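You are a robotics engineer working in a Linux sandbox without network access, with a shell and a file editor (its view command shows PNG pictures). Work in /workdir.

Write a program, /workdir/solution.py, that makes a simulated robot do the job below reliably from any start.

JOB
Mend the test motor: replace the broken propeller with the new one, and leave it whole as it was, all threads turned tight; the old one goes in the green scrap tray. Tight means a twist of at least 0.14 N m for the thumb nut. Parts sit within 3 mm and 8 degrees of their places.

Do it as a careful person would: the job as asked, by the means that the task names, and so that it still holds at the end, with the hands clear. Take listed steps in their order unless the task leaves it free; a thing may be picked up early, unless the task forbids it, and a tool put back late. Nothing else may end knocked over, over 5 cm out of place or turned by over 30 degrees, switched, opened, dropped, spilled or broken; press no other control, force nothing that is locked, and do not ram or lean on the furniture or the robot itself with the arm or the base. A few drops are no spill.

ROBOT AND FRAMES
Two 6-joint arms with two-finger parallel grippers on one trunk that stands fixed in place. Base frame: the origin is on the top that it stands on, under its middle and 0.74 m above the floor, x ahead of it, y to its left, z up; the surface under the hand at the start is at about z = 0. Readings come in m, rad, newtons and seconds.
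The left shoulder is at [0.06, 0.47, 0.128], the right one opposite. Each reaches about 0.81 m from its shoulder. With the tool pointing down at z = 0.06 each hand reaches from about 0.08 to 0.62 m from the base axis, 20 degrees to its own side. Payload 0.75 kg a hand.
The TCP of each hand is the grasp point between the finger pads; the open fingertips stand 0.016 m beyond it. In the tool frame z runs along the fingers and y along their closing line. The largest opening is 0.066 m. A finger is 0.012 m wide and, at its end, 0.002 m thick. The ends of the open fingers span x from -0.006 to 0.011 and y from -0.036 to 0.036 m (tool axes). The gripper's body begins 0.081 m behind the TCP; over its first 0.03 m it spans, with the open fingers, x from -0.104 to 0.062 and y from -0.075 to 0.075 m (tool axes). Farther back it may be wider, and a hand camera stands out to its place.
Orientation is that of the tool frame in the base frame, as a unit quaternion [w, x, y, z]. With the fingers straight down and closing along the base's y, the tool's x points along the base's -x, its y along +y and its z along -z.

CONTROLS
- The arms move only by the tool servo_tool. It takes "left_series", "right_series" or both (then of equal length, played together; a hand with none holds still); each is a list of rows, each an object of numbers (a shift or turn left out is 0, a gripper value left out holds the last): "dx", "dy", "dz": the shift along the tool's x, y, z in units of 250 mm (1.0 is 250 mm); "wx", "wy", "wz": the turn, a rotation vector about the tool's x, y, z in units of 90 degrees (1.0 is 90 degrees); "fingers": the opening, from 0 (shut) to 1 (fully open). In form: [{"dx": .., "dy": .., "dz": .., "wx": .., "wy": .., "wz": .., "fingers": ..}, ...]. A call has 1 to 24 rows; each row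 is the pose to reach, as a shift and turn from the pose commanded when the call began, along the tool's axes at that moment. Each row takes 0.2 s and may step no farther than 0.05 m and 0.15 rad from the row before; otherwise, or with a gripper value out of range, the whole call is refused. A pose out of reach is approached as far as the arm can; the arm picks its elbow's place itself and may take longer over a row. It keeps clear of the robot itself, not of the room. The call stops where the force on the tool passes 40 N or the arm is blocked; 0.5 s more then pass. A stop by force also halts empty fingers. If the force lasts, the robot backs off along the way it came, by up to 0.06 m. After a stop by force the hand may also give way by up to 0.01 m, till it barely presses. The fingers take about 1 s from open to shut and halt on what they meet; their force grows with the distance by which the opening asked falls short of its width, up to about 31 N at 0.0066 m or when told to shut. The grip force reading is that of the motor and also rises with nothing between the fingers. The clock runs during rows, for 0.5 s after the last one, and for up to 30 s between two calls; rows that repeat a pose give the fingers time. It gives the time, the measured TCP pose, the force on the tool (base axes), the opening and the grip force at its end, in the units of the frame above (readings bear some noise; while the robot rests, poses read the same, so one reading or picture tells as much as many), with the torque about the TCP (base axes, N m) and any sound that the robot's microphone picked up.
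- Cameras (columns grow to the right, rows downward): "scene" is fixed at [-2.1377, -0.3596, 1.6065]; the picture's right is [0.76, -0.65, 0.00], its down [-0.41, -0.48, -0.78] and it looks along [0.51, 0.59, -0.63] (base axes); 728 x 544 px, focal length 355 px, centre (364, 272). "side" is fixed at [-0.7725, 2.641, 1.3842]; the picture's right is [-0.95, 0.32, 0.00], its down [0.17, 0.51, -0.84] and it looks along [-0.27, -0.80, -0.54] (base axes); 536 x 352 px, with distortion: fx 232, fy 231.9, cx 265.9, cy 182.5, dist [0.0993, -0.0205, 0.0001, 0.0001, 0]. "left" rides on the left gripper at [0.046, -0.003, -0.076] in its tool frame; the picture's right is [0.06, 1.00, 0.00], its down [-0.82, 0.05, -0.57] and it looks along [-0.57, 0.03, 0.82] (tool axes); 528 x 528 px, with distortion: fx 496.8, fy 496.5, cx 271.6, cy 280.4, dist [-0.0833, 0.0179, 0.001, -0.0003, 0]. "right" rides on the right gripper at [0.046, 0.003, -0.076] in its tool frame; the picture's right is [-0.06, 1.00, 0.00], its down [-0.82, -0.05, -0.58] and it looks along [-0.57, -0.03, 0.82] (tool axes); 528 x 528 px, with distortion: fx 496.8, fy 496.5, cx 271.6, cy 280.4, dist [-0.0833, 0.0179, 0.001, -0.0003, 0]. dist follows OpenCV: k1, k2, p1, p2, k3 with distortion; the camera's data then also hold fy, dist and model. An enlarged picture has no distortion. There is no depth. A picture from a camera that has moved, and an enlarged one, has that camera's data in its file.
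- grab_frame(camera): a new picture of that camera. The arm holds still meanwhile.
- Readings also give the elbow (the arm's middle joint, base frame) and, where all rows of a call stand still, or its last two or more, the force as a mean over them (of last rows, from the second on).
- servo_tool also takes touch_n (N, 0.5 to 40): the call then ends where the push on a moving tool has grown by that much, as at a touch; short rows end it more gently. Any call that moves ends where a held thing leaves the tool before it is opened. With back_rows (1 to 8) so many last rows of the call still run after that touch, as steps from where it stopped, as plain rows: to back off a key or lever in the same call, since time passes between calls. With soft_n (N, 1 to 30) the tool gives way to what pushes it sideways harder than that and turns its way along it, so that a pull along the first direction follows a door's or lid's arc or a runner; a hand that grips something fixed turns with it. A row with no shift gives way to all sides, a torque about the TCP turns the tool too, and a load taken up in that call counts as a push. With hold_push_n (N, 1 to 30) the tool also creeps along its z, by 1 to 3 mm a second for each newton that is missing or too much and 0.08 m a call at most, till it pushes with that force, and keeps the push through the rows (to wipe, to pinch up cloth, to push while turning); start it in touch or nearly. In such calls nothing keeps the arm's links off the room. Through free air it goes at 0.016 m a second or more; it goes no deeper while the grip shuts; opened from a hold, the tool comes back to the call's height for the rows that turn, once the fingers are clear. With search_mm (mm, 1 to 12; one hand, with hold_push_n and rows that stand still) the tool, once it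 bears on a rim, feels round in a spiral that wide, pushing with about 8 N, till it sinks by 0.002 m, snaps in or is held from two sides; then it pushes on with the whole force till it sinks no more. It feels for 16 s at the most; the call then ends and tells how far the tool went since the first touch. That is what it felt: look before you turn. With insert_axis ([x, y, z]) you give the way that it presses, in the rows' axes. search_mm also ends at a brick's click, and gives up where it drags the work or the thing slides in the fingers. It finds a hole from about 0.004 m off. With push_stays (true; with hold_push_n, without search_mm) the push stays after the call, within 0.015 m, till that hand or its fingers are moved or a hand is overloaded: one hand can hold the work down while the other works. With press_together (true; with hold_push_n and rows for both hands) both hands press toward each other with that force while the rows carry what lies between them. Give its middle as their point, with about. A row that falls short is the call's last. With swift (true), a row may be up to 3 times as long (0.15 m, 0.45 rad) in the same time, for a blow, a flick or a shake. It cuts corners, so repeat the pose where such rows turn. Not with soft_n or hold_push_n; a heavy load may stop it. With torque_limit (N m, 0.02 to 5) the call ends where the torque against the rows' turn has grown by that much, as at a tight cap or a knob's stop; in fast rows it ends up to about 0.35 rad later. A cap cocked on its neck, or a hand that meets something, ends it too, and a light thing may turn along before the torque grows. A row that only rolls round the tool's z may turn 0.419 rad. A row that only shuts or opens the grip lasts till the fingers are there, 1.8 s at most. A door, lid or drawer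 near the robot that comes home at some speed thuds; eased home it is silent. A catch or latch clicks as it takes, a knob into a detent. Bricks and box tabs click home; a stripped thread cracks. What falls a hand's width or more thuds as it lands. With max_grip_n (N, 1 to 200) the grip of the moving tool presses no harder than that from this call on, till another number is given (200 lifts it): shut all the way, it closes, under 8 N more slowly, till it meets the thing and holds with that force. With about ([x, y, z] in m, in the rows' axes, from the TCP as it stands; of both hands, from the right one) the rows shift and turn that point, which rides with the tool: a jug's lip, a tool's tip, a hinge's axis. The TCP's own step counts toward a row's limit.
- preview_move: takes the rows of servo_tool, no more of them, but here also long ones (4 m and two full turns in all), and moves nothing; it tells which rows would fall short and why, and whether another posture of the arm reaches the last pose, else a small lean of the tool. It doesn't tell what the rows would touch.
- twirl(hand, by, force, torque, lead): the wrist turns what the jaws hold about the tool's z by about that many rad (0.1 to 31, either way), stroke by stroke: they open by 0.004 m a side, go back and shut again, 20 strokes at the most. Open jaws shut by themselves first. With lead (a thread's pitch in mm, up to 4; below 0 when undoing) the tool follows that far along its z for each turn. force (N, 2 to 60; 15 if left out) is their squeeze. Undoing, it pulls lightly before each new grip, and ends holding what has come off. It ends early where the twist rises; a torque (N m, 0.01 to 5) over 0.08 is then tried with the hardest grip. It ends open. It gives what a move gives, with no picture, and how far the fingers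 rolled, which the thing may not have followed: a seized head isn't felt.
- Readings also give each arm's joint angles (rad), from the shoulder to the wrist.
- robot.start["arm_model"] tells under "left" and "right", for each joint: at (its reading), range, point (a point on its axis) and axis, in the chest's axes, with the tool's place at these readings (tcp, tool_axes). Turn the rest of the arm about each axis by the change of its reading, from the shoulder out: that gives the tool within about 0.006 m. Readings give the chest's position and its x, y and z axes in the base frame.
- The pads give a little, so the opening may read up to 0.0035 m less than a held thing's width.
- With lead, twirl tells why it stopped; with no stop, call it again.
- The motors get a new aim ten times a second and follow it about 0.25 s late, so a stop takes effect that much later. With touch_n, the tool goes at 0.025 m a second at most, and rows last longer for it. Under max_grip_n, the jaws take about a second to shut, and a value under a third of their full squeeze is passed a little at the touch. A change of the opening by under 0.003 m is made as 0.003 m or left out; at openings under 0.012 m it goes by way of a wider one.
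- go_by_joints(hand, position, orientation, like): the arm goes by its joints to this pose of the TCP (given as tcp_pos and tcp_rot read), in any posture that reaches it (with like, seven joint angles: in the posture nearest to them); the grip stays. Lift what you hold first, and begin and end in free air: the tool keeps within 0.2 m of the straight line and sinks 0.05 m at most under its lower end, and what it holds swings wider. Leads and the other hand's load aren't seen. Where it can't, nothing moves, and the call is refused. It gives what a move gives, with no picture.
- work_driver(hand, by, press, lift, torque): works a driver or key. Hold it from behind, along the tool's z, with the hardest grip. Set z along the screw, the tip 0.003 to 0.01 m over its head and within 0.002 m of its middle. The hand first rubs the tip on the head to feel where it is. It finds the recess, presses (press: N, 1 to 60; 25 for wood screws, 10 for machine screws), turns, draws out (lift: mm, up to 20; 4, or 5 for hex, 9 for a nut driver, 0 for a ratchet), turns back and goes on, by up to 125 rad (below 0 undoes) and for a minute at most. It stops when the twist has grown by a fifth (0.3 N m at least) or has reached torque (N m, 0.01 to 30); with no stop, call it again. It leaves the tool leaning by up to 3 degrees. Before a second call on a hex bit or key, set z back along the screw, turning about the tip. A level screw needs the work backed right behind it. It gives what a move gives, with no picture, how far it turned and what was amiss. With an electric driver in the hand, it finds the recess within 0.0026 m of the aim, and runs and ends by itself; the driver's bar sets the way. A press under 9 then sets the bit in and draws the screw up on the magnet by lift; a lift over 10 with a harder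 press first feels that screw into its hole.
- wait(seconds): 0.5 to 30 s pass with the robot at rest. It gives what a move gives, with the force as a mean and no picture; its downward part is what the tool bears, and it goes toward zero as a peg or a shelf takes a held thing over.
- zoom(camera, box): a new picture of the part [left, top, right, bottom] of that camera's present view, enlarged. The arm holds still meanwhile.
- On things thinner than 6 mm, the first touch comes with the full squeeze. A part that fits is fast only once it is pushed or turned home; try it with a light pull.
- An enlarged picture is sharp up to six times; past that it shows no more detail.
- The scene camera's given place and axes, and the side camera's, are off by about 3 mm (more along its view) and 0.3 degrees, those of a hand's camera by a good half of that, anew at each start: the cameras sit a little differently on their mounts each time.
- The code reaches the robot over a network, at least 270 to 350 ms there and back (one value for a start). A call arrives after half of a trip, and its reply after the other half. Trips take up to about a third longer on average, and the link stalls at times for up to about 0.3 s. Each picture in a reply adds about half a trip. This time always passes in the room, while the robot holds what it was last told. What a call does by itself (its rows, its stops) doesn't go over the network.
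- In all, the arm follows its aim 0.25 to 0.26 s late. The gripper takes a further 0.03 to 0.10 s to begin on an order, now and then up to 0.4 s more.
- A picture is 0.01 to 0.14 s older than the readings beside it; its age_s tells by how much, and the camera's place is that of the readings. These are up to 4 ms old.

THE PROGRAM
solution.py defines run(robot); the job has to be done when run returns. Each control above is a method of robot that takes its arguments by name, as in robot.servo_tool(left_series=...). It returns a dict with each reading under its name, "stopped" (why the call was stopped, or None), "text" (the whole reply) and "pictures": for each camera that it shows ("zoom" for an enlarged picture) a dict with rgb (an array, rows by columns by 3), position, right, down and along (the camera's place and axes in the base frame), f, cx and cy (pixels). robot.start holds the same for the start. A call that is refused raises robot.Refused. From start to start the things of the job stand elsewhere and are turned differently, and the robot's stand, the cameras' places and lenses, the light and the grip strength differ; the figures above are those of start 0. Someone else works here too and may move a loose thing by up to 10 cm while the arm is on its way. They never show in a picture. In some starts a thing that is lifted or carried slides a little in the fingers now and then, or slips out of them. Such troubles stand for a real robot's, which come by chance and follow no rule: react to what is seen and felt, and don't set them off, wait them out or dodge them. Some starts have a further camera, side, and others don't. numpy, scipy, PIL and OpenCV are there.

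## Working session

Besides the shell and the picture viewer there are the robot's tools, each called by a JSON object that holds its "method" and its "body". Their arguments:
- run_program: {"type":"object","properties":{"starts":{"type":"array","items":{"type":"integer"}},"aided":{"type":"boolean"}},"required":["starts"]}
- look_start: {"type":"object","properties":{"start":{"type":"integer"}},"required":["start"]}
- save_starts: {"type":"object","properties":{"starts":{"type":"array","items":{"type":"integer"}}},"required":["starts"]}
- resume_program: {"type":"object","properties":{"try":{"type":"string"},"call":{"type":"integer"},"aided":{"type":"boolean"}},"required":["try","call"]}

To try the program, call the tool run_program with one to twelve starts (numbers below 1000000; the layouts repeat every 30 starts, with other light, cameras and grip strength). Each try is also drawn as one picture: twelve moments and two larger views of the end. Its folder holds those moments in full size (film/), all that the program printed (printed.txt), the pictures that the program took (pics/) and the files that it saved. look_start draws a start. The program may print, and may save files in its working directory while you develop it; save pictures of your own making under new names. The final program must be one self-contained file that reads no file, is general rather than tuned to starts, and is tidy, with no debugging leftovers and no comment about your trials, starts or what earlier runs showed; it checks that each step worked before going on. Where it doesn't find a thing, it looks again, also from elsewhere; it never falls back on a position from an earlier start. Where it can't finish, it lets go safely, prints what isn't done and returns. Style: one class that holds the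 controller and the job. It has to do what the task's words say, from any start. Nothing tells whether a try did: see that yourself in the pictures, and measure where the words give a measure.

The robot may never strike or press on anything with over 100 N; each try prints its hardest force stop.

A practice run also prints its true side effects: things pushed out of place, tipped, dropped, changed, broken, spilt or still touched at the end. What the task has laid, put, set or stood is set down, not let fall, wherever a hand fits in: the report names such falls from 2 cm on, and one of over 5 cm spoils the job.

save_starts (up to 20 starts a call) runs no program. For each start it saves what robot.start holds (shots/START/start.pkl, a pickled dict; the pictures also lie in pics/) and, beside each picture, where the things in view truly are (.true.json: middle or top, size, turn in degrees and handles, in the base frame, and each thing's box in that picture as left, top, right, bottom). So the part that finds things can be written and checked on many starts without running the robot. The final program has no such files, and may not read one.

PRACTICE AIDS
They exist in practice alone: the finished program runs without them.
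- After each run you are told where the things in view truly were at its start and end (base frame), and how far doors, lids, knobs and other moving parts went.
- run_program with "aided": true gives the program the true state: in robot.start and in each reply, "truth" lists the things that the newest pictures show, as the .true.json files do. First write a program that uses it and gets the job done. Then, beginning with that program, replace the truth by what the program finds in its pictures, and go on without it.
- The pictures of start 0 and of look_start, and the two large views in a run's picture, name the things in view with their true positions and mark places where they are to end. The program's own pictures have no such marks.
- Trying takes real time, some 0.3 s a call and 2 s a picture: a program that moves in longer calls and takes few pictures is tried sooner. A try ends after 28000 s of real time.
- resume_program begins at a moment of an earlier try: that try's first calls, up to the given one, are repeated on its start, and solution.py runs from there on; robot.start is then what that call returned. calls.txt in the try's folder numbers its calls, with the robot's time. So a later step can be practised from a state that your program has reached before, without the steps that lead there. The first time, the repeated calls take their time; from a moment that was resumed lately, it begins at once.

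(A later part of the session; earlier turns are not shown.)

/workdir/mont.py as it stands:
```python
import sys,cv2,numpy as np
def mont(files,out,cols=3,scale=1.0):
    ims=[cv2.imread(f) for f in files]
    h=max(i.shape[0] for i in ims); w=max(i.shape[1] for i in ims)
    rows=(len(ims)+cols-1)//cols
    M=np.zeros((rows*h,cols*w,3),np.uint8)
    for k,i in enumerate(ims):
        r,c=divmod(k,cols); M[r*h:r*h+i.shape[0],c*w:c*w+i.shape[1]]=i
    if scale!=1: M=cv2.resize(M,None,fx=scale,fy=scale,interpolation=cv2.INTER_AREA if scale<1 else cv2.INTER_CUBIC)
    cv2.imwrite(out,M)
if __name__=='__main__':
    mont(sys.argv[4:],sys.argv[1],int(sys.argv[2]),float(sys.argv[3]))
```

View /workdir/v/a.png

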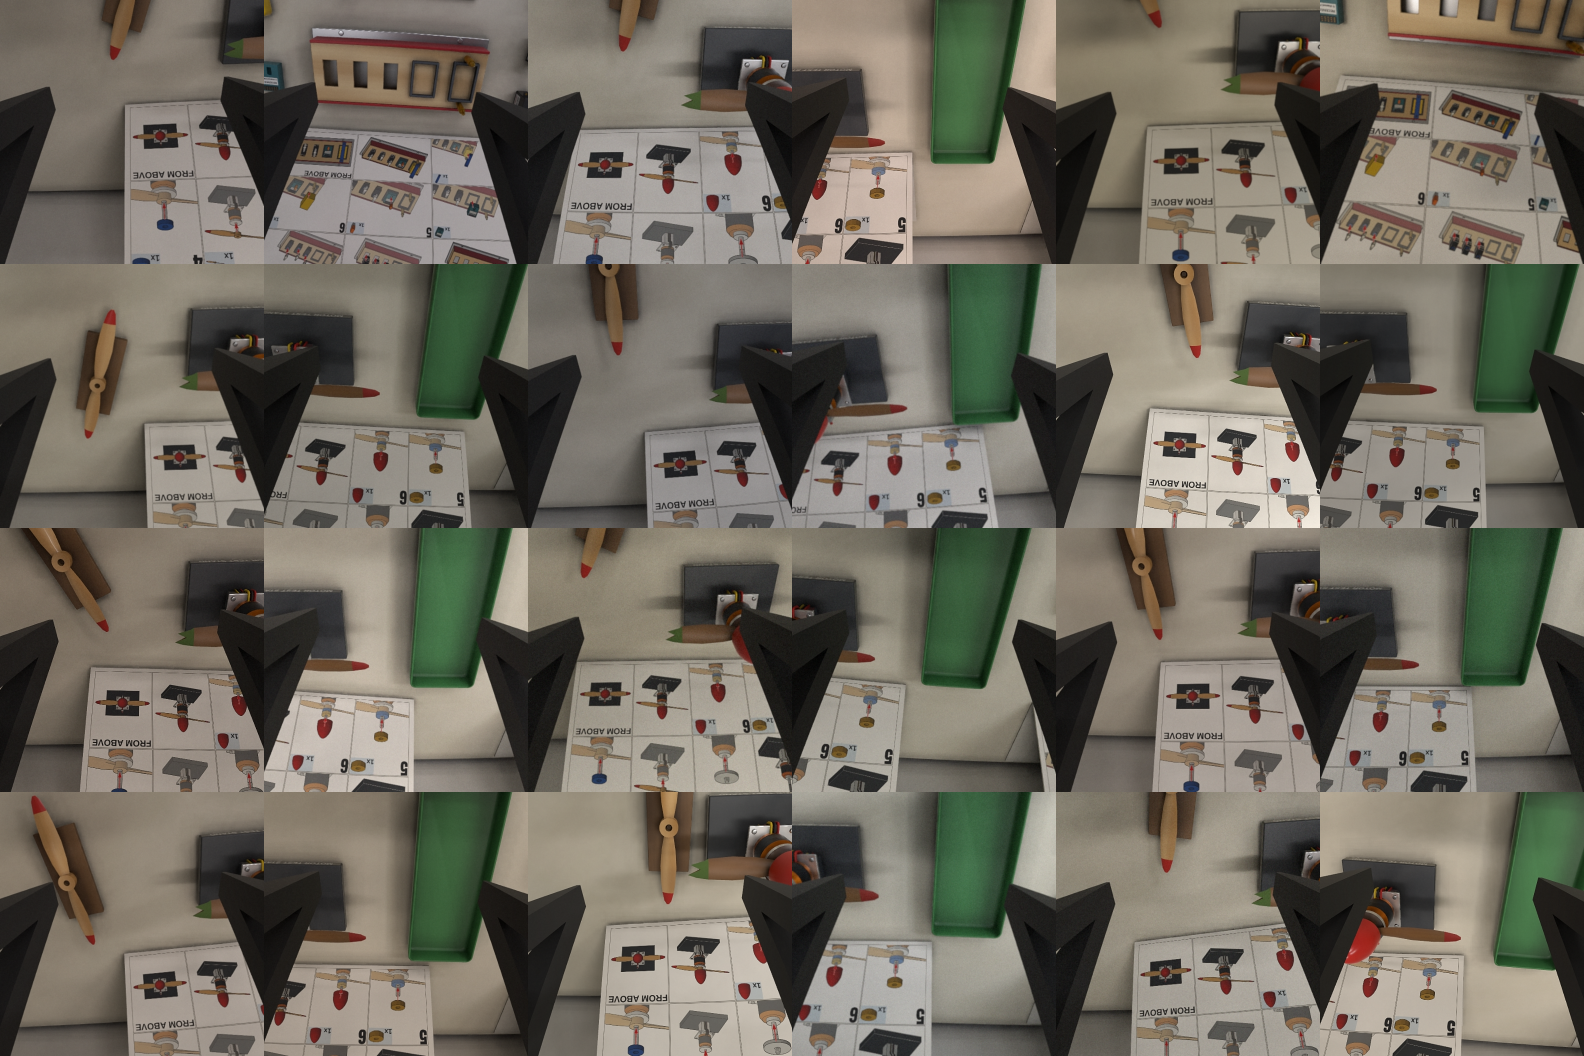

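```bash
cd /workdir; cat > lib0.py <<'E'
import numpy as np, cv2, pickle, math
from scipy.spatial.transform import Rotation as Rot
DOWN=np.array([[-1,0,0],[0,1,0],[0,0,-1.]])
def q2R(q): return Rot.from_quat([q[1],q[2],q[3],q[0]]).as_matrix()
def R2q(R):
    q=Rot.from_matrix(R).as_quat(); return [q[3],q[0],q[1],q[2]]
def Rz(a): return Rot.from_rotvec([0,0,a]).as_matrix()
def Ry(a): return Rot.from_rotvec([0,a,0]).as_matrix()
def Rx(a): return Rot.from_rotvec([a,0,0]).as_matrix()
class Bot:
    def __init__(s,robot):
        s.r=robot; s.last=robot.start
        s.cmd={h:(np.array(s.last[h+'_tcp_pos']),q2R(s.last[h+'_tcp_rot'])) for h in('left','right')}
        s.n=0; s.log=[]
    def pose(s,h): return np.array(s.last[h+'_tcp_pos']),q2R(s.last[h+'_tcp_rot'])
    def row(s,h,p,R,f=None):
        p0,R0=s.cmd[h]
        d=R0.T@(p-p0)/0.25; w=Rot.from_matrix(R0.T@R).as_rotvec()/(np.pi/2)
        r=dict(dx=d[0],dy=d[1],dz=d[2],wx=w[0],wy=w[1],wz=w[2])
        if f is not None: r['fingers']=f
        return {k:float(v) for k,v in r.items()}
    def show(s,h,tag=''):
        L=s.last; p,R=s.pose(h); pc,Rc=s.cmd[h]
        print(f"[{L['clock']:.1f}] {tag} {h} p={np.round(p*1000,1)} p-cmd={np.round((p-pc)*1000,1)} rerr={np.round(np.degrees(Rot.from_matrix(R@Rc.T).as_rotvec()),2)} F={L[h+'_contact_force']} T={L[h+'_torque']} gap={L[h+'_finger_gap']} gf={L[h+'_grasp_force']} stop={L['stopped']}")
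    def move(s,h,p,R=None,f=None,step=0.03,astep=0.12,hold=0,**kw):
        p=np.array(p,float)
        if R is None: R=s.cmd[h][1]
        p0,R0=s.cmd[h]
        w=Rot.from_matrix(R0.T@R).as_rotvec()
        n=max(1,int(math.ceil(max(np.linalg.norm(p-p0)/step,np.linalg.norm(w)/astep))))
        poses=[(p0+(p-p0)*k/n,R0@Rot.from_rotvec(w*k/n).as_matrix()) for k in range(1,n+1)]+[(p,R)]*hold
        while poses:
            ch,poses=poses[:20],poses[20:]
            s.last=s.r.servo_tool(**{h+'_series':[s.row(h,a,b,f) for a,b in ch]},**kw)
            s.cmd[h]=ch[-1]
            if s.last['stopped']:
                print('STOP',s.last['text']); s.cmd[h]=s.pose(h); break
        s.show(h,'move')
        return s.last
    def grab(s,h,tag=''):
        r=s.r.grab_frame(camera=h); pic=r['pictures'][h]
        s.log.append(dict(tag=tag,hand=h,pic=pic,rd={k:v for k,v in s.last.items() if k!='pictures'},rd2={k:v for k,v in r.items() if k!='pictures'}))
        return pic
    def save(s): pickle.dump(s.log,open('log.pkl','wb'))
E
cat > e1.py <<'E'
def run(robot):
    b=Bot(robot)
    b.move('left',[0.28,0.22,0.30],DOWN)
    print(b.last['text']); print(b.last.keys(), b.last.get('pictures',{}).keys())
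    h='right'
    b.move(h,[0.30,-0.04,0.30],DOWN@Ry(0))
    b.grab(h)
    print(b.log[-1]['rd2'])
    b.move(h,[0.28,-0.01,0.33],Ry(-0.45)@DOWN)
    b.grab(h)
    for box in ([0,0,264,264],[264,0,528,264],[0,264,264,528],[264,264,528,528],[132,132,396,396]):
        r=robot.zoom(camera=h,box=box)
    print(r['text'],{k:v for k,v in r['pictures']['zoom'].items() if k!='rgb'},r['pictures']['zoom']['rgb'].shape)
    b.move(h,[0.36,-0.04,0.26],DOWN); b.grab(h)
    b.move(h,[0.39,-0.04,0.22],DOWN); b.grab(h)
    b.move(h,[0.39,-0.04,0.30],Ry(0.4)@DOWN); b.grab(h)
    b.move(h,[0.30,-0.04,0.25],DOWN)
    b.move(h,[0.28,-0.04,0.13],Ry(-0.6)@DOWN); b.grab(h)
    b.move(h,[0.28,-0.04,0.25],DOWN)
    b.move(h,[0.30,-0.224,0.25],Ry(0.3)@DOWN); b.grab(h)
    b.move(h,[0.262,-0.224,0.10],Rz(0.59)@DOWN); b.grab(h)
    b.save()
E
cat lib0.py e1.py > solution.py
```

```text
(no output)
```

{"method": "run_program", "body": {"starts": [0], "aided": true}}

```text
start 0: the program ran to its end; ended at 27 s after 24 calls; force stops 1, the hardest at 42 N; side effects: none; picture: runs/003_start0/film.png
truly, at the start (base frame, m): drive plate middle [0.39, -0.04, 0.111], turned -90.0 degrees; new propeller middle [0.262, -0.224, 0.03], turned 34.0 degrees; spinner cone middle [0.39, -0.04, 0.154], turned -90.0 degrees; broken propeller middle [0.39, -0.033, 0.119], turned -90.0 degrees; scrap top [0.35, 0.19, 0.004], turned -90.0 degrees; peg block middle [0.262, -0.224, 0.016], turned 34.0 degrees; green scrap tray middle [0.35, 0.19, 0.018], turned -90.0 degrees; motor test stand middle [0.39, -0.04, 0.079], turned -90.0 degrees; receiver pack middle [0.32, 0.36, 0.015], turned -86.0 degrees; leaflet middle [0.609, -0.009, 0.133], turned -92.0 degrees; radio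 receiver middle [0.44, 0.36, 0.01], turned -93.0 degrees
truly, at the end (base frame, m): new propeller middle [0.257, -0.227, 0.03], turned 41.0 degrees; spinner cone middle [0.39, -0.04, 0.154], turned -90.0 degrees; broken propeller middle [0.39, -0.033, 0.119], turned -90.0 degrees; scrap top [0.35, 0.19, 0.004], turned -90.0 degrees; peg block middle [0.257, -0.226, 0.016], turned 33.0 degrees; motor test stand middle [0.39, -0.04, 0.079], turned -90.0 degrees; green scrap tray middle [0.35, 0.19, 0.018], turned -90.0 degrees; receiver pack middle [0.32, 0.36, 0.015], turned -86.0 degrees; leaflet middle [0.609, -0.009, 0.133], turned -92.0 degrees; radio receiver middle [0.44, 0.36, 0.01], turned -93.0 degrees
: 279.2, 'cy': 297.3, 'age_s': 0.032} (528, 528, 3)
[10.6] move right p=[352.3 -54.9 263.3] p-cmd=[ -7.7 -14.9   3.3] rerr=[-0.46 -2.18 -0.57] F=[-2.6, -1.9, 0.1] T=[-0.02, -0.06, -0.12] gap=0.066 gf=0.0 stop=None
[12.4] move right p=[383.6 -51.8 216.1] p-cmd=[ -6.4 -11.8  -3.9] rerr=[-0.69 -1.83 -0.23] F=[4.9, 5.4, 3.0] T=[-0.05, -0.01, -0.08] gap=0.066 gf=0.0 stop=None
[14.1] move right p=[380.6 -52.9 227.8] p-cmd=[ -9.4 -12.9 -72.2] rerr=[ -0.14 -23.38  -0.09] F=[-4.1, -5.6, -1.4] T=[-0.01, -0.05, -0.1] gap=0.066 gf=0.1 stop=None
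[16.4] move right p=[323.7 -53.2 138.5] p-cmd=[  23.7  -13.2 -111.5] rerr=[ -0.69 -22.48   0.35] F=[2.8, 5.8, -0.2] T=[0.01, 0.05, 0.04] gap=0.066 gf=0.2 stop=None
[18.5] move right p=[353.9 -52.   36.9] p-cmd=[ 73.9 -12.  -93.1] rerr=[  0.54 -23.52  -0.19] F=[0.0, 0.3, 2.4] T=[-0.06, 0.06, 0.1] gap=0.066 gf=0.0 stop=None
[21.1] move right p=[301.1 -55.8 129.7] p-cmd=[  21.1  -15.8 -120.3] rerr=[ -1.39 -23.2    0.46] F=[-0.6, 0.6, -2.1] T=[0.02, -0.05, -0.02] gap=0.066 gf=0.1 stop=None
[23.4] move right p=[ 321.3 -234.3  145. ] p-cmd=[  21.3  -10.3 -105. ] rerr=[  0.1  -23.5   -0.13] F=[2.7, 2.7, -0.3] T=[0.02, -0.09, -0.07] gap=0.066 gf=0.0 stop=None
STOP clock: 26.2
left_tcp_pos: [0.2794, 0.2201, 0.3001]
left_tcp_rot: [-0.002, -0.003, 1.0, -0.001]
left_contact_force: [-0.7, 1.3, -1.8]
left_torque: [-0.04, -0.02, 0.0]
left_finger_gap: 0.066
left_grasp_force: 0.1
left_joint angles: [0.848, -0.061, 0.0, 1.401, 0.003, 1.803, 0.853]
left_elbow: [0.0871, 0.4389, 0.431]
right_tcp_pos: [0.3474, -0.2312, 0.0273]
right_tcp_rot: [0.192, -0.246, 0.949, -0.044]
right_contact_force: [0.5, 0.9, -2.6]
right_torque: [0.03, -0.06, -0.04]
right_finger_gap: 0.066
right_grasp_force: 0.1
right_joint angles: [0.845, 0.133, 0.0, 2.197, -0.524, 0.597, 0.74]
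right_elbow: [0.1251, -0.3959, 0.4178]
right joints allow a turn about the tool's z of: [2.269, -3.665]
chest position: [-0.0, 0.0001, 0.1281]
chest axes: [[1.0, 0.0, 0.0], [0.0, 1.0, 0.0], [0.0, 0.0, 1.0]]
stops so far: 1, the hardest at 42 N
stopped in row 6 (right hand): the force on the tool passed its limit at 42 N (the readings are from after the stop); the commanded pose is now the measured one
[26.2] move right p=[ 347.4 -231.2   27.3] p-cmd=[0. 0. 0.] rerr=[0. 0. 0.] F=[0.5, 0.9, -2.6] T=[0.03, -0.06, -0.04] gap=0.066 gf=0.1 stop=stopped in row 6 (right hand): the force on the tool passed its limit at 42 N (the readings are from after the stop); the commanded pose is now the measured one
```

```bash
cd /workdir; ls -R runs/003_start0; cat runs/003_start0/calls.txt | cut -c1-300; cat runs/003_start0/printed.txt | cut -c1-1500 | head -60
```

```text
runs/003_start0:
calls.txt
film
film.png
log.pkl
pics
printed.txt
solution.py

runs/003_start0/film:
00_0s.png
01_0s.png
02_6s.png
03_6s.png
04_11s.png
05_11s.png
06_16s.png
07_16s.png
08_23s.png
09_23s.png
10_27s.png
11_27s.png

runs/003_start0/pics:
000_left.json
000_left.png
000_right.json
000_right.png
000_scene.json
000_scene.png
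000_side.json
000_side.png
003_right.json
003_right.png
006_right.json
006_right.png
007_zoom.json
007_zoom.png
008_zoom.json
008_zoom.png
009_zoom.json
009_zoom.png
010_zoom.json
010_zoom.png
011_zoom.json
011_zoom.png
013_right.json
013_right.png
016_right.json
016_right.png
018_right.json
018_right.png
022_right.json
022_right.png
026_right.json
026_right.png
028_right.json
028_right.png
1 1.8 s servo_tool
2 3.6 s servo_tool
3 4.0 s grab_frame
4 5.8 s servo_tool
5 6.2 s grab_frame
6 6.7 s zoom
7 7.2 s zoom
8 7.7 s zoom
9 8.3 s zoom
10 8.8 s zoom
11 10.6 s servo_tool
12 11.0 s grab_frame
13 12.4 s servo_tool
14 12.8 s grab_frame
15 14.1 s servo_tool
16 14.4 s grab_frame
17 16.4 s servo_tool
18 18.5 s servo_tool
19 18.9 s grab_frame
20 21.1 s servo_tool
21 23.4 s servo_tool
22 23.7 s grab_frame
23 26.2 s servo_tool
24 26.5 s grab_frame
[1.8] move left p=[279.8 217.8 299.9] p-cmd=[-0.2 -2.2 -0.1] rerr=[-0.    0.23  0.34] F=[3.0, -4.6, 3.2] T=[0.05, 0.0, 0.05] gap=0.066 gf=0.0 stop=None
clock: 1.8
left_tcp_pos: [0.2798, 0.2178, 0.2999]
left_tcp_rot: [-0.002, -0.003, 1.0, 0.0]
left_contact_force: [3.0, -4.6, 3.2]
left_torque: [0.05, 0.0, 0.05]
left_finger_gap: 0.066
left_grasp_force: 0.0
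left_joint angles: [0.852, -0.054, 0.0, 1.395, 0.003, 1.805, 0.857]
left_elbow: [0.0879, 0.4381, 0.431]
right_tcp_pos: [0.3001, -0.1874, 0.2879]
right_tcp_rot: [-0.008, -0.003, 1.0, -0.008]
right_contact_force: [-1.3, -0.7, -1.6]
right_torque: [0.06, -0.01, -0.06]
right_finger_gap: 0.066
right_grasp_force: 0.1
right_joint angles: [0.866, 0.077, 0.0, 1.276, 0.002, 1.812, 0.86]
right_elbow: [0.1132, -0.407, 0.4231]
left joints allow a turn about the tool's z of: [3.84, -2.094]
chest position: [-0.0, 0.0001, 0.1281]
chest axes: [[1.0, 0.0, 0.0], [0.0, 1.0, 0.0], [0.0, 0.0, 1.0]]
dict_keys(['stopped', 'text', 'clock', 'left_tcp_pos', 'left_tcp_rot', 'left_contact_force', 'left_torque', 'left_finger_gap', 'left_grasp_force', 'left_joint angles', 'left_elbow', 'right_tcp_pos', 'right_tcp_rot', 'right_contact_force', 'right_torque', 'right_finger_gap', 'right_grasp_force', 'right_joint angles', 'right_elbow', "left joints allow a turn about the tool's z of", 'chest position', 'chest axes', 'truth', 'pictures']) dict_keys([])
[3.6] move right p=[304.7 -58.6 298.7] p-cmd=[  4.7 -18.6  -1.3] rerr=[-0.23 -0.    0.34] F=[-1.1, -2.7, -1.1] T=[0.0, -0.02, 0.08] gap=0.066 gf=0.1 stop=None
{'stopped': None, 'text': 'taken', 'taken': '', 'truth': [{'name': 'drive plate', 'centre': [0.39, -0.04, 0.111], 'size': [0.042, 0.04, 0.005], 'yaw': -90.0, 'tilt': 0, 'foot_top_z': [0.108, 0.113]}, {'name': 'new propeller', 'centre': [0.262, -0.224, 0.03], 'size': [0.229, 0.023, 0.012], 'yaw': 34.0, 'tilt': 0, 'foot_top_z': [0.024, 0.036]}, {'name': 'spinner cone', 'centre': [0.39, -0.04, 0.154], 'size': [0.042, 0.042, 0.052], 'yaw': -90.0, 'tilt': 0, 'foot_top_z': [0.129, 0.18]}, {'name': 'broken propeller', 'centre': [0.39, -0.033, 0.119], 'size': [0.216, 0.023, 0.012], 'yaw': -90.0, 'tilt': 0, 'foot_top_z':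 [0.113, 0.125]}, {'name': 'scrap', 'top': [0.35, 0.19, 0.004], 'size': [0.104, 0.274], 'yaw': -90.0}, {'name': 'motor test stand', 'centre': [0.39, -0.04, 0.079], 'size': [0.14, 0.11, 0.157], 'yaw': -90.0, 'tilt': 0, 'foot_top_z': [0.0, 0.157]}, {'name': 'green scrap tray', 'centre': [0.35, 0.19, 0.018], 'size': [0.11, 0.28, 0.035], 'yaw': -90.0, 'tilt': 0, 'foot_top_z': [0.0, 0.035]}, {'name': 'receiver pack', 'centre': [0.32, 0.36, 0.015], 'size': [0.029, 0.052, 0.029], 'yaw': -86.0, 'tilt': 0, 'foot_top_z': [0.0, 0.029]}, {'name': 'peg block', 'centre': [0.262, -0.224, 0.016], 'size': [0.14, 0.06, 0.032], 'yaw': 34.0, 'tilt': 0, 'foot_top_z': [0.0, 0.032]}, {'name': 'radio receiver', 'centre': [0.44, 0.36, 0.01], 'size': [0.03, 0.046, 0.02], 'yaw': -93.0, 'tilt': 0, 'foot_top_z': [0.0, 0.02]}, {'name': 'leaflet', 'centre': [0.609, -0.009, 0.133], 'size': [0.42, 0.1
[5.8] move right p=[280.8 -20.1 318.3] p-cmd=[  0.8 -10.1 -11.7] rerr=[-1.05  0.49  0.47] F=[2.7, 8.9, 4.3] T=[-0.05, 0.07, 0.09] gap=0.066 gf=0.1 stop=None
1.97 times; it has an f, cx and cy of its own {'position': array([ 0.2071, -0.0175,  0.3662]), 'right': array([0.0494, 0.9988, 0.0084]), 'down': array([ 0.4896, -0.0315,  0.8713]), 'along': array([ 0.8705, -0.039 , -0.4906]), 'f': 979.8, 'cx': 279.2, 'cy': 297.3, 'age_s': 0.032} (528, 528, 3)
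[10.6] move right p=[352.3 -54.9 263.3] p-cmd=[ -7.7 -14.9   3.3] rerr=[-0.46 -2.18 -0.57] F=[-2.6, -1.9, 0.1] T=[-0.02, -0.06, -0.12] gap=0.066 gf=0.0 stop=None
[12.4] move right p=[383.6 -51.8 216.1] p-cmd=[ -6.4 -11.8  -3.9] rerr=[-0.69 -1.83 -0.23] F=[4.9, 5.4, 3.0] T=[-0.05, -0.01, -0.08] gap=0.066 gf=0.0 stop=None
[14.1] move right p=[380.6 -52.9 227.8] p-cmd=[ -9.4 -12.9 -72.2] rerr=[ -0.14 -23.38  -0.09] F=[-4.1, -5.6, -1.4] T=[-0.01, -0.05, -0.1] gap=0.066 gf=0.1 stop=None
[16.4] move right p=[323.7 -53.2 138.5] p-cmd=[  23.7  -13.2 -111.5] rerr=[ -0.69 -22.48   0.35] F=[2.8, 5.8, -0.2] T=[0.01, 0.05, 0.04] gap=0.066 gf=0.2 stop=None
[18.5] move right p=[353.9 -52.   36.9] p-cmd=[ 73.9 -12.  -93.1] rerr=[  0.54 -23.52  -0.19] F=[0.0, 0.3, 2.4] T=[-0.06, 0.06, 0.1] gap=0.066 gf=0.0 stop=None
[21.1] move right p=[301.1 -55.8 129.7] p-cmd=[  21.1  -15.8 -120.3] rerr=[ -1.39 -23.2    0.46] F=[-0.6, 0.6, -2.1] T=[0.02, -0.05, -0.02] gap=0.066 gf=0.1 stop=None
[23.4] move right p=[ 321.3 -234.3  145. ] p-cmd=[  21.3  -10.3 -105. ] rerr=[  0.1  -23.5   -0.13] F=[2.7, 2.7, -0.3] T=[0.02, -0.09, -0.07] gap=0.066 gf=0.0 stop=None
STOP clock: 26.2
left_tcp_pos: [0.2794, 0.2201, 0.3001]
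left_tcp_rot: [-0.002, -0.003, 1.0, -0.001]
left_contact_force: [-0.7, 1.3, -1.8]
left_torque: [-0.04, -0.02, 0.0]
left_finger_gap: 0.066
left_grasp_force: 0.1
left_joint angles: [0.848, -0.061, 0.0, 1.401, 0.003, 1.803, 0.853]
left_elbow: [0.0871, 0.4389, 0.431]
right_tcp_pos: [0.3474, -0.2312, 0.0273]
right_tcp_rot: [0.192, -0.246, 0.949, -0.044]
right_contact_force: [0.5, 0.9, -2.6]
right_torque: [0.03, -0.06, -0.04]
right_finger_gap: 0.066
right_grasp_force: 0.1
right_joint angles: [0.845, 0.133, 0.0, 2.197, -0.524, 0.597, 0.74]
right_elbow: [0.1251, -0.3959, 0.4178]
right joints allow a turn about the tool's z of: [2.269, -3.665]
chest position: [-0.0, 0.0001, 0.1281]
chest axes: [[1.0, 0.0, 0.0], [0.0, 1.0, 0.0], [0.0, 0.0, 1.0]]
stops so far: 1, the hardest at 42 N
stopped in row 6 (right hand): the force on the tool passed its limit at 42 N (the readings are from after the stop); the commanded pose is now the measured one
[26.2] move right p=[ 347.4 -231.2   27.3] p-cmd=[0. 0. 0.] rerr=[0. 0. 0.] F=[0.5, 0.9, -2.6] T=[0.03, -0.06, -0.04] gap=0.066 gf=0.1 stop=stopped in row 6 (right hand): the force on the tool passed its limit at 42 N (the readings are from after the stop); the commanded pose is now the measured one
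```

```bash
cd /workdir; P=runs/003_start0/pics; python3 - <<'E'
import cv2,numpy as np
P='runs/003_start0/pics/'
z=[cv2.imread(P+f'{i:03d}_zoom.png') for i in (7,8,9,10)]
M=np.vstack([np.hstack(z[:2]),np.hstack(z[2:])])
cv2.imwrite('v/a.png',M[::-1,::-1])
E
python3 mont.py v/b.png 3 1 $P/003_right.png $P/013_right.png $P/016_right.png $P/018_right.png $P/022_right.png $P/026_right.png
```

```text
(no output)
```

View /workdir/v/a.png

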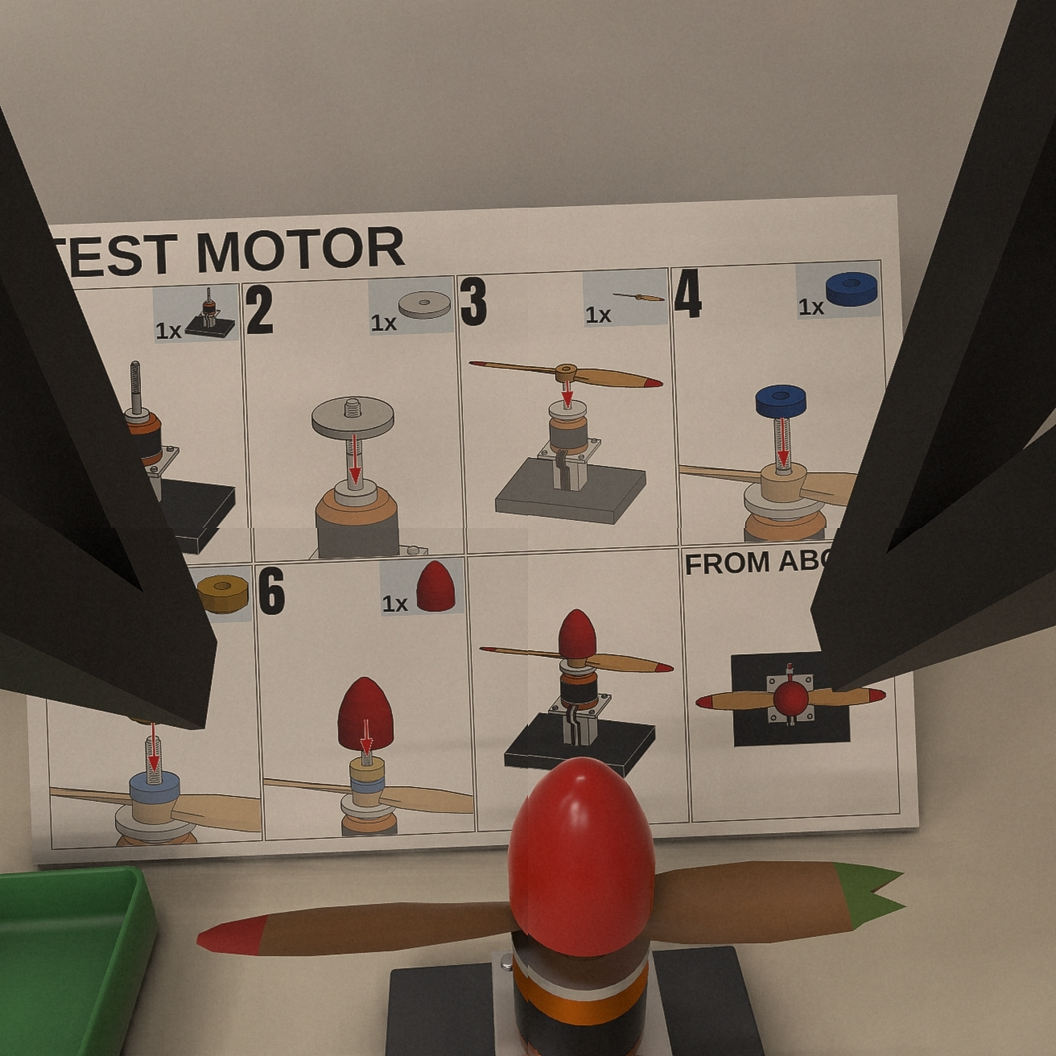

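View /workdir/v/b.png

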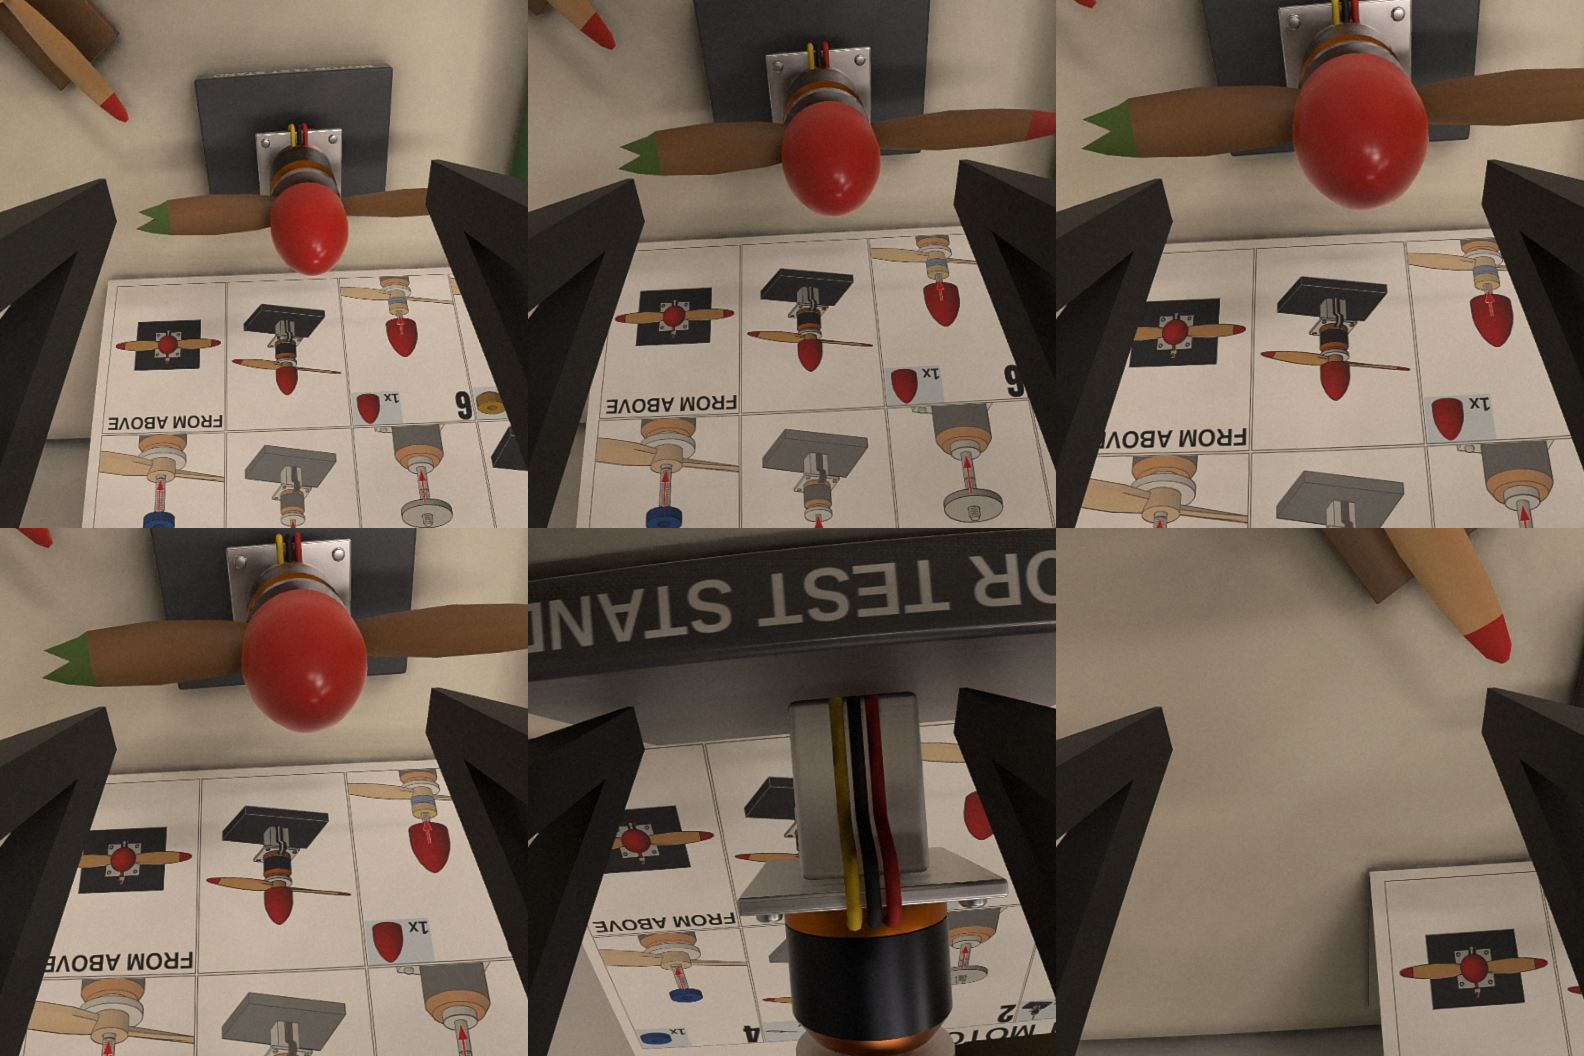

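```bash
cd /workdir; python3 - <<'E'
import pickle,numpy as np
from lib0 import *
L=pickle.load(open('runs/003_start0/log.pkl','rb'))
for e in L:
    rd=e['rd']; p=np.array(rd['right_tcp_pos']); R=q2R(rd['right_tcp_rot'])
    pic=e['pic']
    print(rd['clock'],p, R.T@(pic['position']-p), R.T@pic['along'], R.T@pic['right'], rd['right_joint angles'])
    print('   ',rd['text'].split('chest axes')[1][56:])
E
```

```text
3.6 [ 0.3047 -0.0586  0.2987] [ 0.04618447  0.00257793 -0.07481036] [-0.57379069 -0.03497069  0.81823954] [-6.07899849e-02  9.98161643e-01  1.06676713e-04] [1.035, 0.689, 0.0, 0.251, -0.002, 2.204, 1.028]
    
5.8 [ 0.2808 -0.0201  0.3183] [ 0.04616585  0.0025353  -0.07451742] [-0.57667651 -0.03718345  0.81612707] [-6.32609579e-02  9.98046465e-01  6.89424237e-04] [1.279, 0.579, 0.0, 0.459, -0.457, 1.944, 1.063]
    
10.6 [ 0.3523 -0.0549  0.2633] [ 0.04629132  0.0025253  -0.07563694] [-0.57377553 -0.02885278  0.81855985] [-0.05781396  0.99840757 -0.00530006] [0.972, 0.763, 0.0, 0.25, -0.04, 2.114, 0.958]
    
12.4 [ 0.3836 -0.0518  0.2161] [ 0.04576521  0.00273182 -0.07414103] [-0.57234861 -0.03374268  0.81930443] [-6.01763630e-02  9.98198243e-01 -8.84967650e-04] [0.923, 0.742, 0.0, 0.466, -0.033, 1.925, 0.916]
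    
14.1 [ 0.3806 -0.0529  0.2278] [ 0.04610965  0.00225841 -0.074576  ] [-0.57304029 -0.03451458  0.81878198] [-5.94945261e-02  9.98223282e-01  3.87654822e-04] [0.918, 0.799, 0.0, 0.312, -0.009, 2.026, 0.915]
    
18.5 [ 0.3539 -0.052   0.0369] [ 0.04753975  0.00227126 -0.07441743] [-0.57644767 -0.0322872   0.81643523] [-0.0574324   0.99837821 -0.00105886] [1.279, 0.581, 0.0, 1.733, -1.299, 0.998, 2.159]
    
23.4 [ 0.3213 -0.2343  0.145 ] [ 0.04647172  0.00254317 -0.07475401] [-0.57162759 -0.03354297  0.81990919] [-5.96697293e-02  9.98231377e-01 -8.44021557e-04] [0.777, -0.037, 0.0, 1.899, -0.08, 1.201, 0.805]
    
26.2 [ 0.3474 -0.2312  0.0273] [ 0.04697394  0.00245039 -0.07452204] [-0.57353505 -0.03504356  0.81846106] [-6.07589904e-02  9.98186919e-01  2.81772087e-04] [0.845, 0.133, 0.0, 2.197, -0.524, 0.597, 0.74]
    ops so far: 1, the hardest at 42 N
stopped in row 6 (right hand): the force on the tool passed its limit at 42 N (the readings are from after the stop); the commanded pose is now the measured one
```

```bash
cd /workdir; cat > kin.py <<'E'
import numpy as np
from scipy.spatial.transform import Rotation as Rot
def rv(w): return Rot.from_rotvec(w).as_matrix()
class Kin:
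    def __init__(s,m,chest):
        idx=[0,1,3,4,5,6]; s.idx=idx
        s.q0=np.array(m['at'])[idx]; s.rng=np.array(m['range'])[idx]
        s.pt=np.array(m['point'])[idx]+np.array(chest); ax=np.array(m['axis'])[idx]; s.ax=ax/np.linalg.norm(ax,axis=1)[:,None]
        s.tcp=np.array(m['tcp'])+np.array(chest); s.R0=Rot.from_matrix(np.array(m['tool_axes']).T).as_matrix()
    def fk(s,q,jac=False):
        R=np.eye(3); t=np.zeros(3); A=[];P=[]
        for i in range(6):
            A.append(R@s.ax[i]); P.append(R@s.pt[i]+t)
            Ri=rv(s.ax[i]*(q[i]-s.q0[i])); t=t+R@(s.pt[i]-Ri@s.pt[i]); R=R@Ri
        p=R@s.tcp+t; Rt=R@s.R0
        if jac: return p,Rt,np.array([np.r_[np.cross(a,p-b),a] for a,b in zip(A,P)]).T
        return p,Rt
    def ik(s,p,R,q=None,lim=True):
        q=np.array(s.q0 if q is None else q,float)
        for it in range(100):
            pp,RR,J=s.fk(q,True)
            e=np.r_[p-pp,0.2*Rot.from_matrix(R@RR.T).as_rotvec()]
            if np.linalg.norm(e)<1e-5: break
            J=J.copy(); J[3:]*=0.2
            dq=np.linalg.solve(J.T@J+1e-5*np.eye(6),J.T@e); m=np.abs(dq).max()
            if m>0.3: dq*=0.3/m
            q=q+dq
            if lim: q=np.clip(q,s.rng[:,0],s.rng[:,1])
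        return q,np.linalg.norm(e)
E
python3 - <<'E'
import pickle,numpy as np
from lib0 import *
from kin import *
np.set_printoptions(precision=3,suppress=True,linewidth=150)
s=pickle.load(open('shots/0/start.pkl','rb'))
K={h:Kin(s['arm_model'][h],s['chest position']) for h in('left','right')}
L=pickle.load(open('runs/003_start0/log.pkl','rb'))
k=K['right']
for e in L:
    rd=e['rd']; p=np.array(rd['right_tcp_pos']); R=q2R(rd['right_tcp_rot'])
    pp,RR=k.fk(np.array(rd['right_joint angles'])[k.idx])
    print((pp-p)*1000,np.degrees(Rot.from_matrix(RR@R.T).as_rotvec()))
for xy in ([0.39,-0.04],[0.36,-0.04],[0.33,-0.04],[0.34,-0.09],[0.34,-0.14],[0.39,-0.09]):
  for z in (0.0,0.12,0.15,0.18,0.2,0.22,0.24,0.26,0.28):
    q,e=k.ik(np.r_[xy,z],DOWN); print(xy,z,q,round(e*1000,1))
E
```

```text
[-0.072 -0.008  0.3  ] [ 0.059 -0.057 -0.055]
[ 0.105  0.183 -0.033] [ 0.038  0.079 -0.022]
[-0.393  0.568 -0.335] [0.027 0.047 0.132]
[ 0.481 -0.158 -0.283] [ 0.002  0.078 -0.076]
[0.427 0.115 0.241] [ 0.037 -0.117  0.015]
[ 0.364 -0.298 -0.101] [ 0.014  0.051 -0.071]
[-0.095  0.317  0.414] [ 0.035  0.013 -0.037]
[-0.219  0.267 -0.463] [-0.01  -0.047  0.148]
[0.39, -0.04] 0.0 [0.916 0.802 1.087 0.001 1.253 0.915] 0.0
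[0.39, -0.04] 0.12 [0.916 0.717 0.838 0.001 1.587 0.915] 0.0
[0.39, -0.04] 0.15 [0.916 0.73  0.715 0.001 1.697 0.915] 0.0
[0.39, -0.04] 0.18 [0.916 0.776 0.527 0.001 1.839 0.915] 0.0
[0.39, -0.04] 0.2 [0.916 0.917 0.183 0.001 2.042 0.916] 0.3
[0.39, -0.04] 0.22 [0.916 0.919 0.119 0.001 2.103 0.916] 13.0
[0.39, -0.04] 0.24 [0.916 0.91  0.079 0.001 2.15  0.916] 21.4
[0.39, -0.04] 0.26 [0.916 0.884 0.077 0.001 2.178 0.916] 31.3
[0.39, -0.04] 0.28 [0.916 0.858 0.077 0.001 2.199 0.916] 41.3
[0.36, -0.04] 0.0 [0.961 0.736 1.213 0.001 1.193 0.96 ] 0.0
[0.36, -0.04] 0.12 [0.961 0.629 0.995 0.001 1.518 0.961] 0.0
[0.36, -0.04] 0.15 [0.961 0.629 0.895 0.001 1.618 0.961] 0.0
[0.36, -0.04] 0.18 [0.961 0.646 0.765 0.001 1.732 0.961] 0.0
[0.36, -0.04] 0.2 [0.961 0.673 0.648 0.001 1.821 0.961] 0.0
[0.36, -0.04] 0.22 [0.961 0.728 0.476 0.001 1.937 0.961] 0.0
[0.36, -0.04] 0.24 [0.961 0.807 0.258 0.001 2.077 0.961] 24.8
[0.36, -0.04] 0.26 [0.961 0.87  0.077 0.001 2.194 0.961] 16.6
[0.36, -0.04] 0.28 [0.961 0.843 0.077 0.001 2.199 0.961] 25.0
[0.33, -0.04] 0.0 [1.01  0.679 1.32  0.001 1.143 1.009] 0.0
[0.33, -0.04] 0.12 [1.01  0.558 1.118 0.001 1.467 1.009] 0.0
[0.33, -0.04] 0.15 [1.01  0.551 1.03  0.001 1.562 1.009] 0.0
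[0.33, -0.04] 0.18 [1.01  0.557 0.92  0.001 1.666 1.009] 0.0
[0.33, -0.04] 0.2 [1.01  0.57  0.829 0.001 1.743 1.009] 0.0
[0.33, -0.04] 0.22 [1.01  0.596 0.716 0.001 1.83  1.009] 0.0
[0.33, -0.04] 0.24 [1.01  0.643 0.563 0.001 1.937 1.009] 0.0
[0.33, -0.04] 0.26 [1.01  0.811 0.166 0.001 2.164 1.01 ] 0.5
[0.33, -0.04] 0.28 [1.01  0.828 0.077 0.001 2.199 1.01 ] 11.6
[0.34, -0.09] 0.0 [0.935 0.568 1.523 0.001 1.051 0.934] 0.0
[0.34, -0.09] 0.12 [0.935 0.423 1.34  0.001 1.379 0.935] 0.0
[0.34, -0.09] 0.15 [0.935 0.407 1.264 0.001 1.47  0.935] 0.0
[0.34, -0.09] 0.18 [0.935 0.401 1.174 0.001 1.567 0.935] 0.0
[0.34, -0.09] 0.2 [0.935 0.404 1.103 0.001 1.635 0.935] 0.0
[0.34, -0.09] 0.22 [0.935 0.412 1.023 0.001 1.707 0.935] 0.0
[0.34, -0.09] 0.24 [0.935 0.428 0.929 0.001 1.784 0.935] 0.0
[0.34, -0.09] 0.26 [0.935 0.455 0.817 0.001 1.87  0.935] 0.0
[0.34, -0.09] 0.28 [0.935 0.497 0.675 0.001 1.97  0.935] 0.0
[0.34, -0.14] 0.0 [0.867 0.459 1.718 0.001 0.965 0.866] 0.0
[0.34, -0.14] 0.12 [0.867 0.291 1.544 0.001 1.306 0.866] 0.0
[0.34, -0.14] 0.15 [0.867 0.269 1.475 0.001 1.398 0.866] 0.0
[0.34, -0.14] 0.18 [0.867 0.256 1.393 0.001 1.493 0.866] 0.0
[0.34, -0.14] 0.2 [0.867 0.253 1.331 0.001 1.558 0.866] 0.0
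[0.34, -0.14] 0.22 [0.867 0.255 1.262 0.001 1.626 0.866] 0.0
[0.34, -0.14] 0.24 [0.867 0.261 1.185 0.001 1.696 0.866] 0.0
[0.34, -0.14] 0.26 [0.867 0.274 1.098 0.001 1.769 0.866] 0.0
[0.34, -0.14] 0.28 [0.867 0.295 1.    0.001 1.848 0.866] 0.0
[0.39, -0.09] 0.0 [0.855 0.664 1.346 0.001 1.131 0.854] 0.0
[0.39, -0.09] 0.12 [0.855 0.54  1.148 0.001 1.454 0.855] 0.0
[0.39, -0.09] 0.15 [0.855 0.531 1.062 0.001 1.549 0.855] 0.0
[0.39, -0.09] 0.18 [0.855 0.535 0.956 0.001 1.651 0.855] 0.0
[0.39, -0.09] 0.2 [0.855 0.547 0.869 0.001 1.726 0.855] 0.0
[0.39, -0.09] 0.22 [0.855 0.569 0.763 0.001 1.81  0.855] 0.0
[0.39, -0.09] 0.24 [0.855 0.608 0.626 0.001 1.909 0.855] 0.0
[0.39, -0.09] 0.26 [0.855 0.691 0.4   0.001 2.051 0.855] 0.0
[0.39, -0.09] 0.28 [0.855 0.824 0.077 0.001 2.199 0.855] 8.6
```

```bash
cd /workdir; python3 - <<'E'
s=open('lib0.py').read()
s=s.replace("        s.n=0; s.log=[]","        s.n=0; s.log=[]\n        s.K={h:Kin(s.last['arm_model'][h],s.last['chest position']) for h in('left','right')}")
s=s.replace("        while poses:\n","""        k=s.K[h]; q=np.array(s.last[h+'_joint angles'])[k.idx]
        for a,b in poses:
            q,e=k.ik(a,b,q)
            if e>2e-4 or q[2]<0.25 or q[4]>2.17:
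                print('UNREACHABLE',np.round(a,3),np.round(q,2),e); return None
        while poses:
""")
s=s.replace("    def save(s)","""    def wait(s,h,t=0.5):
        s.last=s.r.wait(seconds=t); s.show(h,'wait')
    def zoom(s,h,box,tag=''):
        r=s.r.zoom(camera=h,box=box); pic=r['pictures']['zoom']
        s.log.append(dict(tag=tag,hand=h,pic=pic,rd={k:v for k,v in s.last.items() if k!='pictures'},zoom=box))
        return pic
    def save(s)""")
open('lib0.py','w').write(s.replace("import numpy as np, cv2, pickle, math","import numpy as np, cv2, pickle, math\nfrom kin import *"))
E
cat > mk.sh <<'E'
#!/bin/bash
# mk.sh files... -> solution.py
cat kin.py "$@" | grep -v -E '^from (kin|lib0|lib1|vis|model) import' > solution.py
E
chmod +x mk.sh
cat > e2.py <<'E'
def run(robot):
    b=Bot(robot); h='right'
    b.move('left',[0.28,0.22,0.28],DOWN)
    b.move(h,[0.29,-0.06,0.25],DOWN)
    for i in range(4): b.wait(h)
    b.grab(h)
    def view(p,R,f=None,tag=''):
        if b.move(h,p,R,f=f) is None: return
        b.wait(h,1.0); b.grab(h,tag)
    view([0.29,-0.06,0.25],DOWN,0.5)
    view([0.29,-0.06,0.25],DOWN,0.25)
    view([0.29,-0.06,0.25],DOWN,0.0)
    view([0.29,-0.04,0.17],DOWN,1.0)
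    view([0.31,-0.04,0.10],DOWN)
    view([0.31,-0.04,0.10],Ry(-0.5)@DOWN)
    view([0.31,-0.04,0.13],Ry(-0.9)@DOWN)
    for box in ([176,176,352,352],[176,60,352,236],[176,300,352,476]): b.zoom(h,box)
    view([0.30,-0.04,0.22],DOWN)
    view([0.35,-0.05,0.215],DOWN)
    view([0.31,-0.12,0.22],Rz(0.8)@DOWN)
    view([0.39,-0.14,0.22],Rz(1.57)@DOWN)
    view([0.39,-0.09,0.21],Rz(1.57)@DOWN)
    view([0.46,-0.12,0.20],Rz(2.2)@DOWN)
    view([0.33,-0.10,0.22],Rz(0.8)@DOWN)
    view([0.30,-0.04,0.22],DOWN)
    view([0.31,0.0,0.21],Rz(-0.6)@DOWN)
    view([0.30,-0.04,0.22],DOWN)
    view([0.22,-0.25,0.15],Rz(0.59)@DOWN)
    view([0.26,-0.225,0.07],Rz(0.59)@DOWN)
    view([0.26,-0.225,0.2],DOWN)
    b.save()
E
./mk.sh lib0.py e2.py
```

```text
(no output)
```

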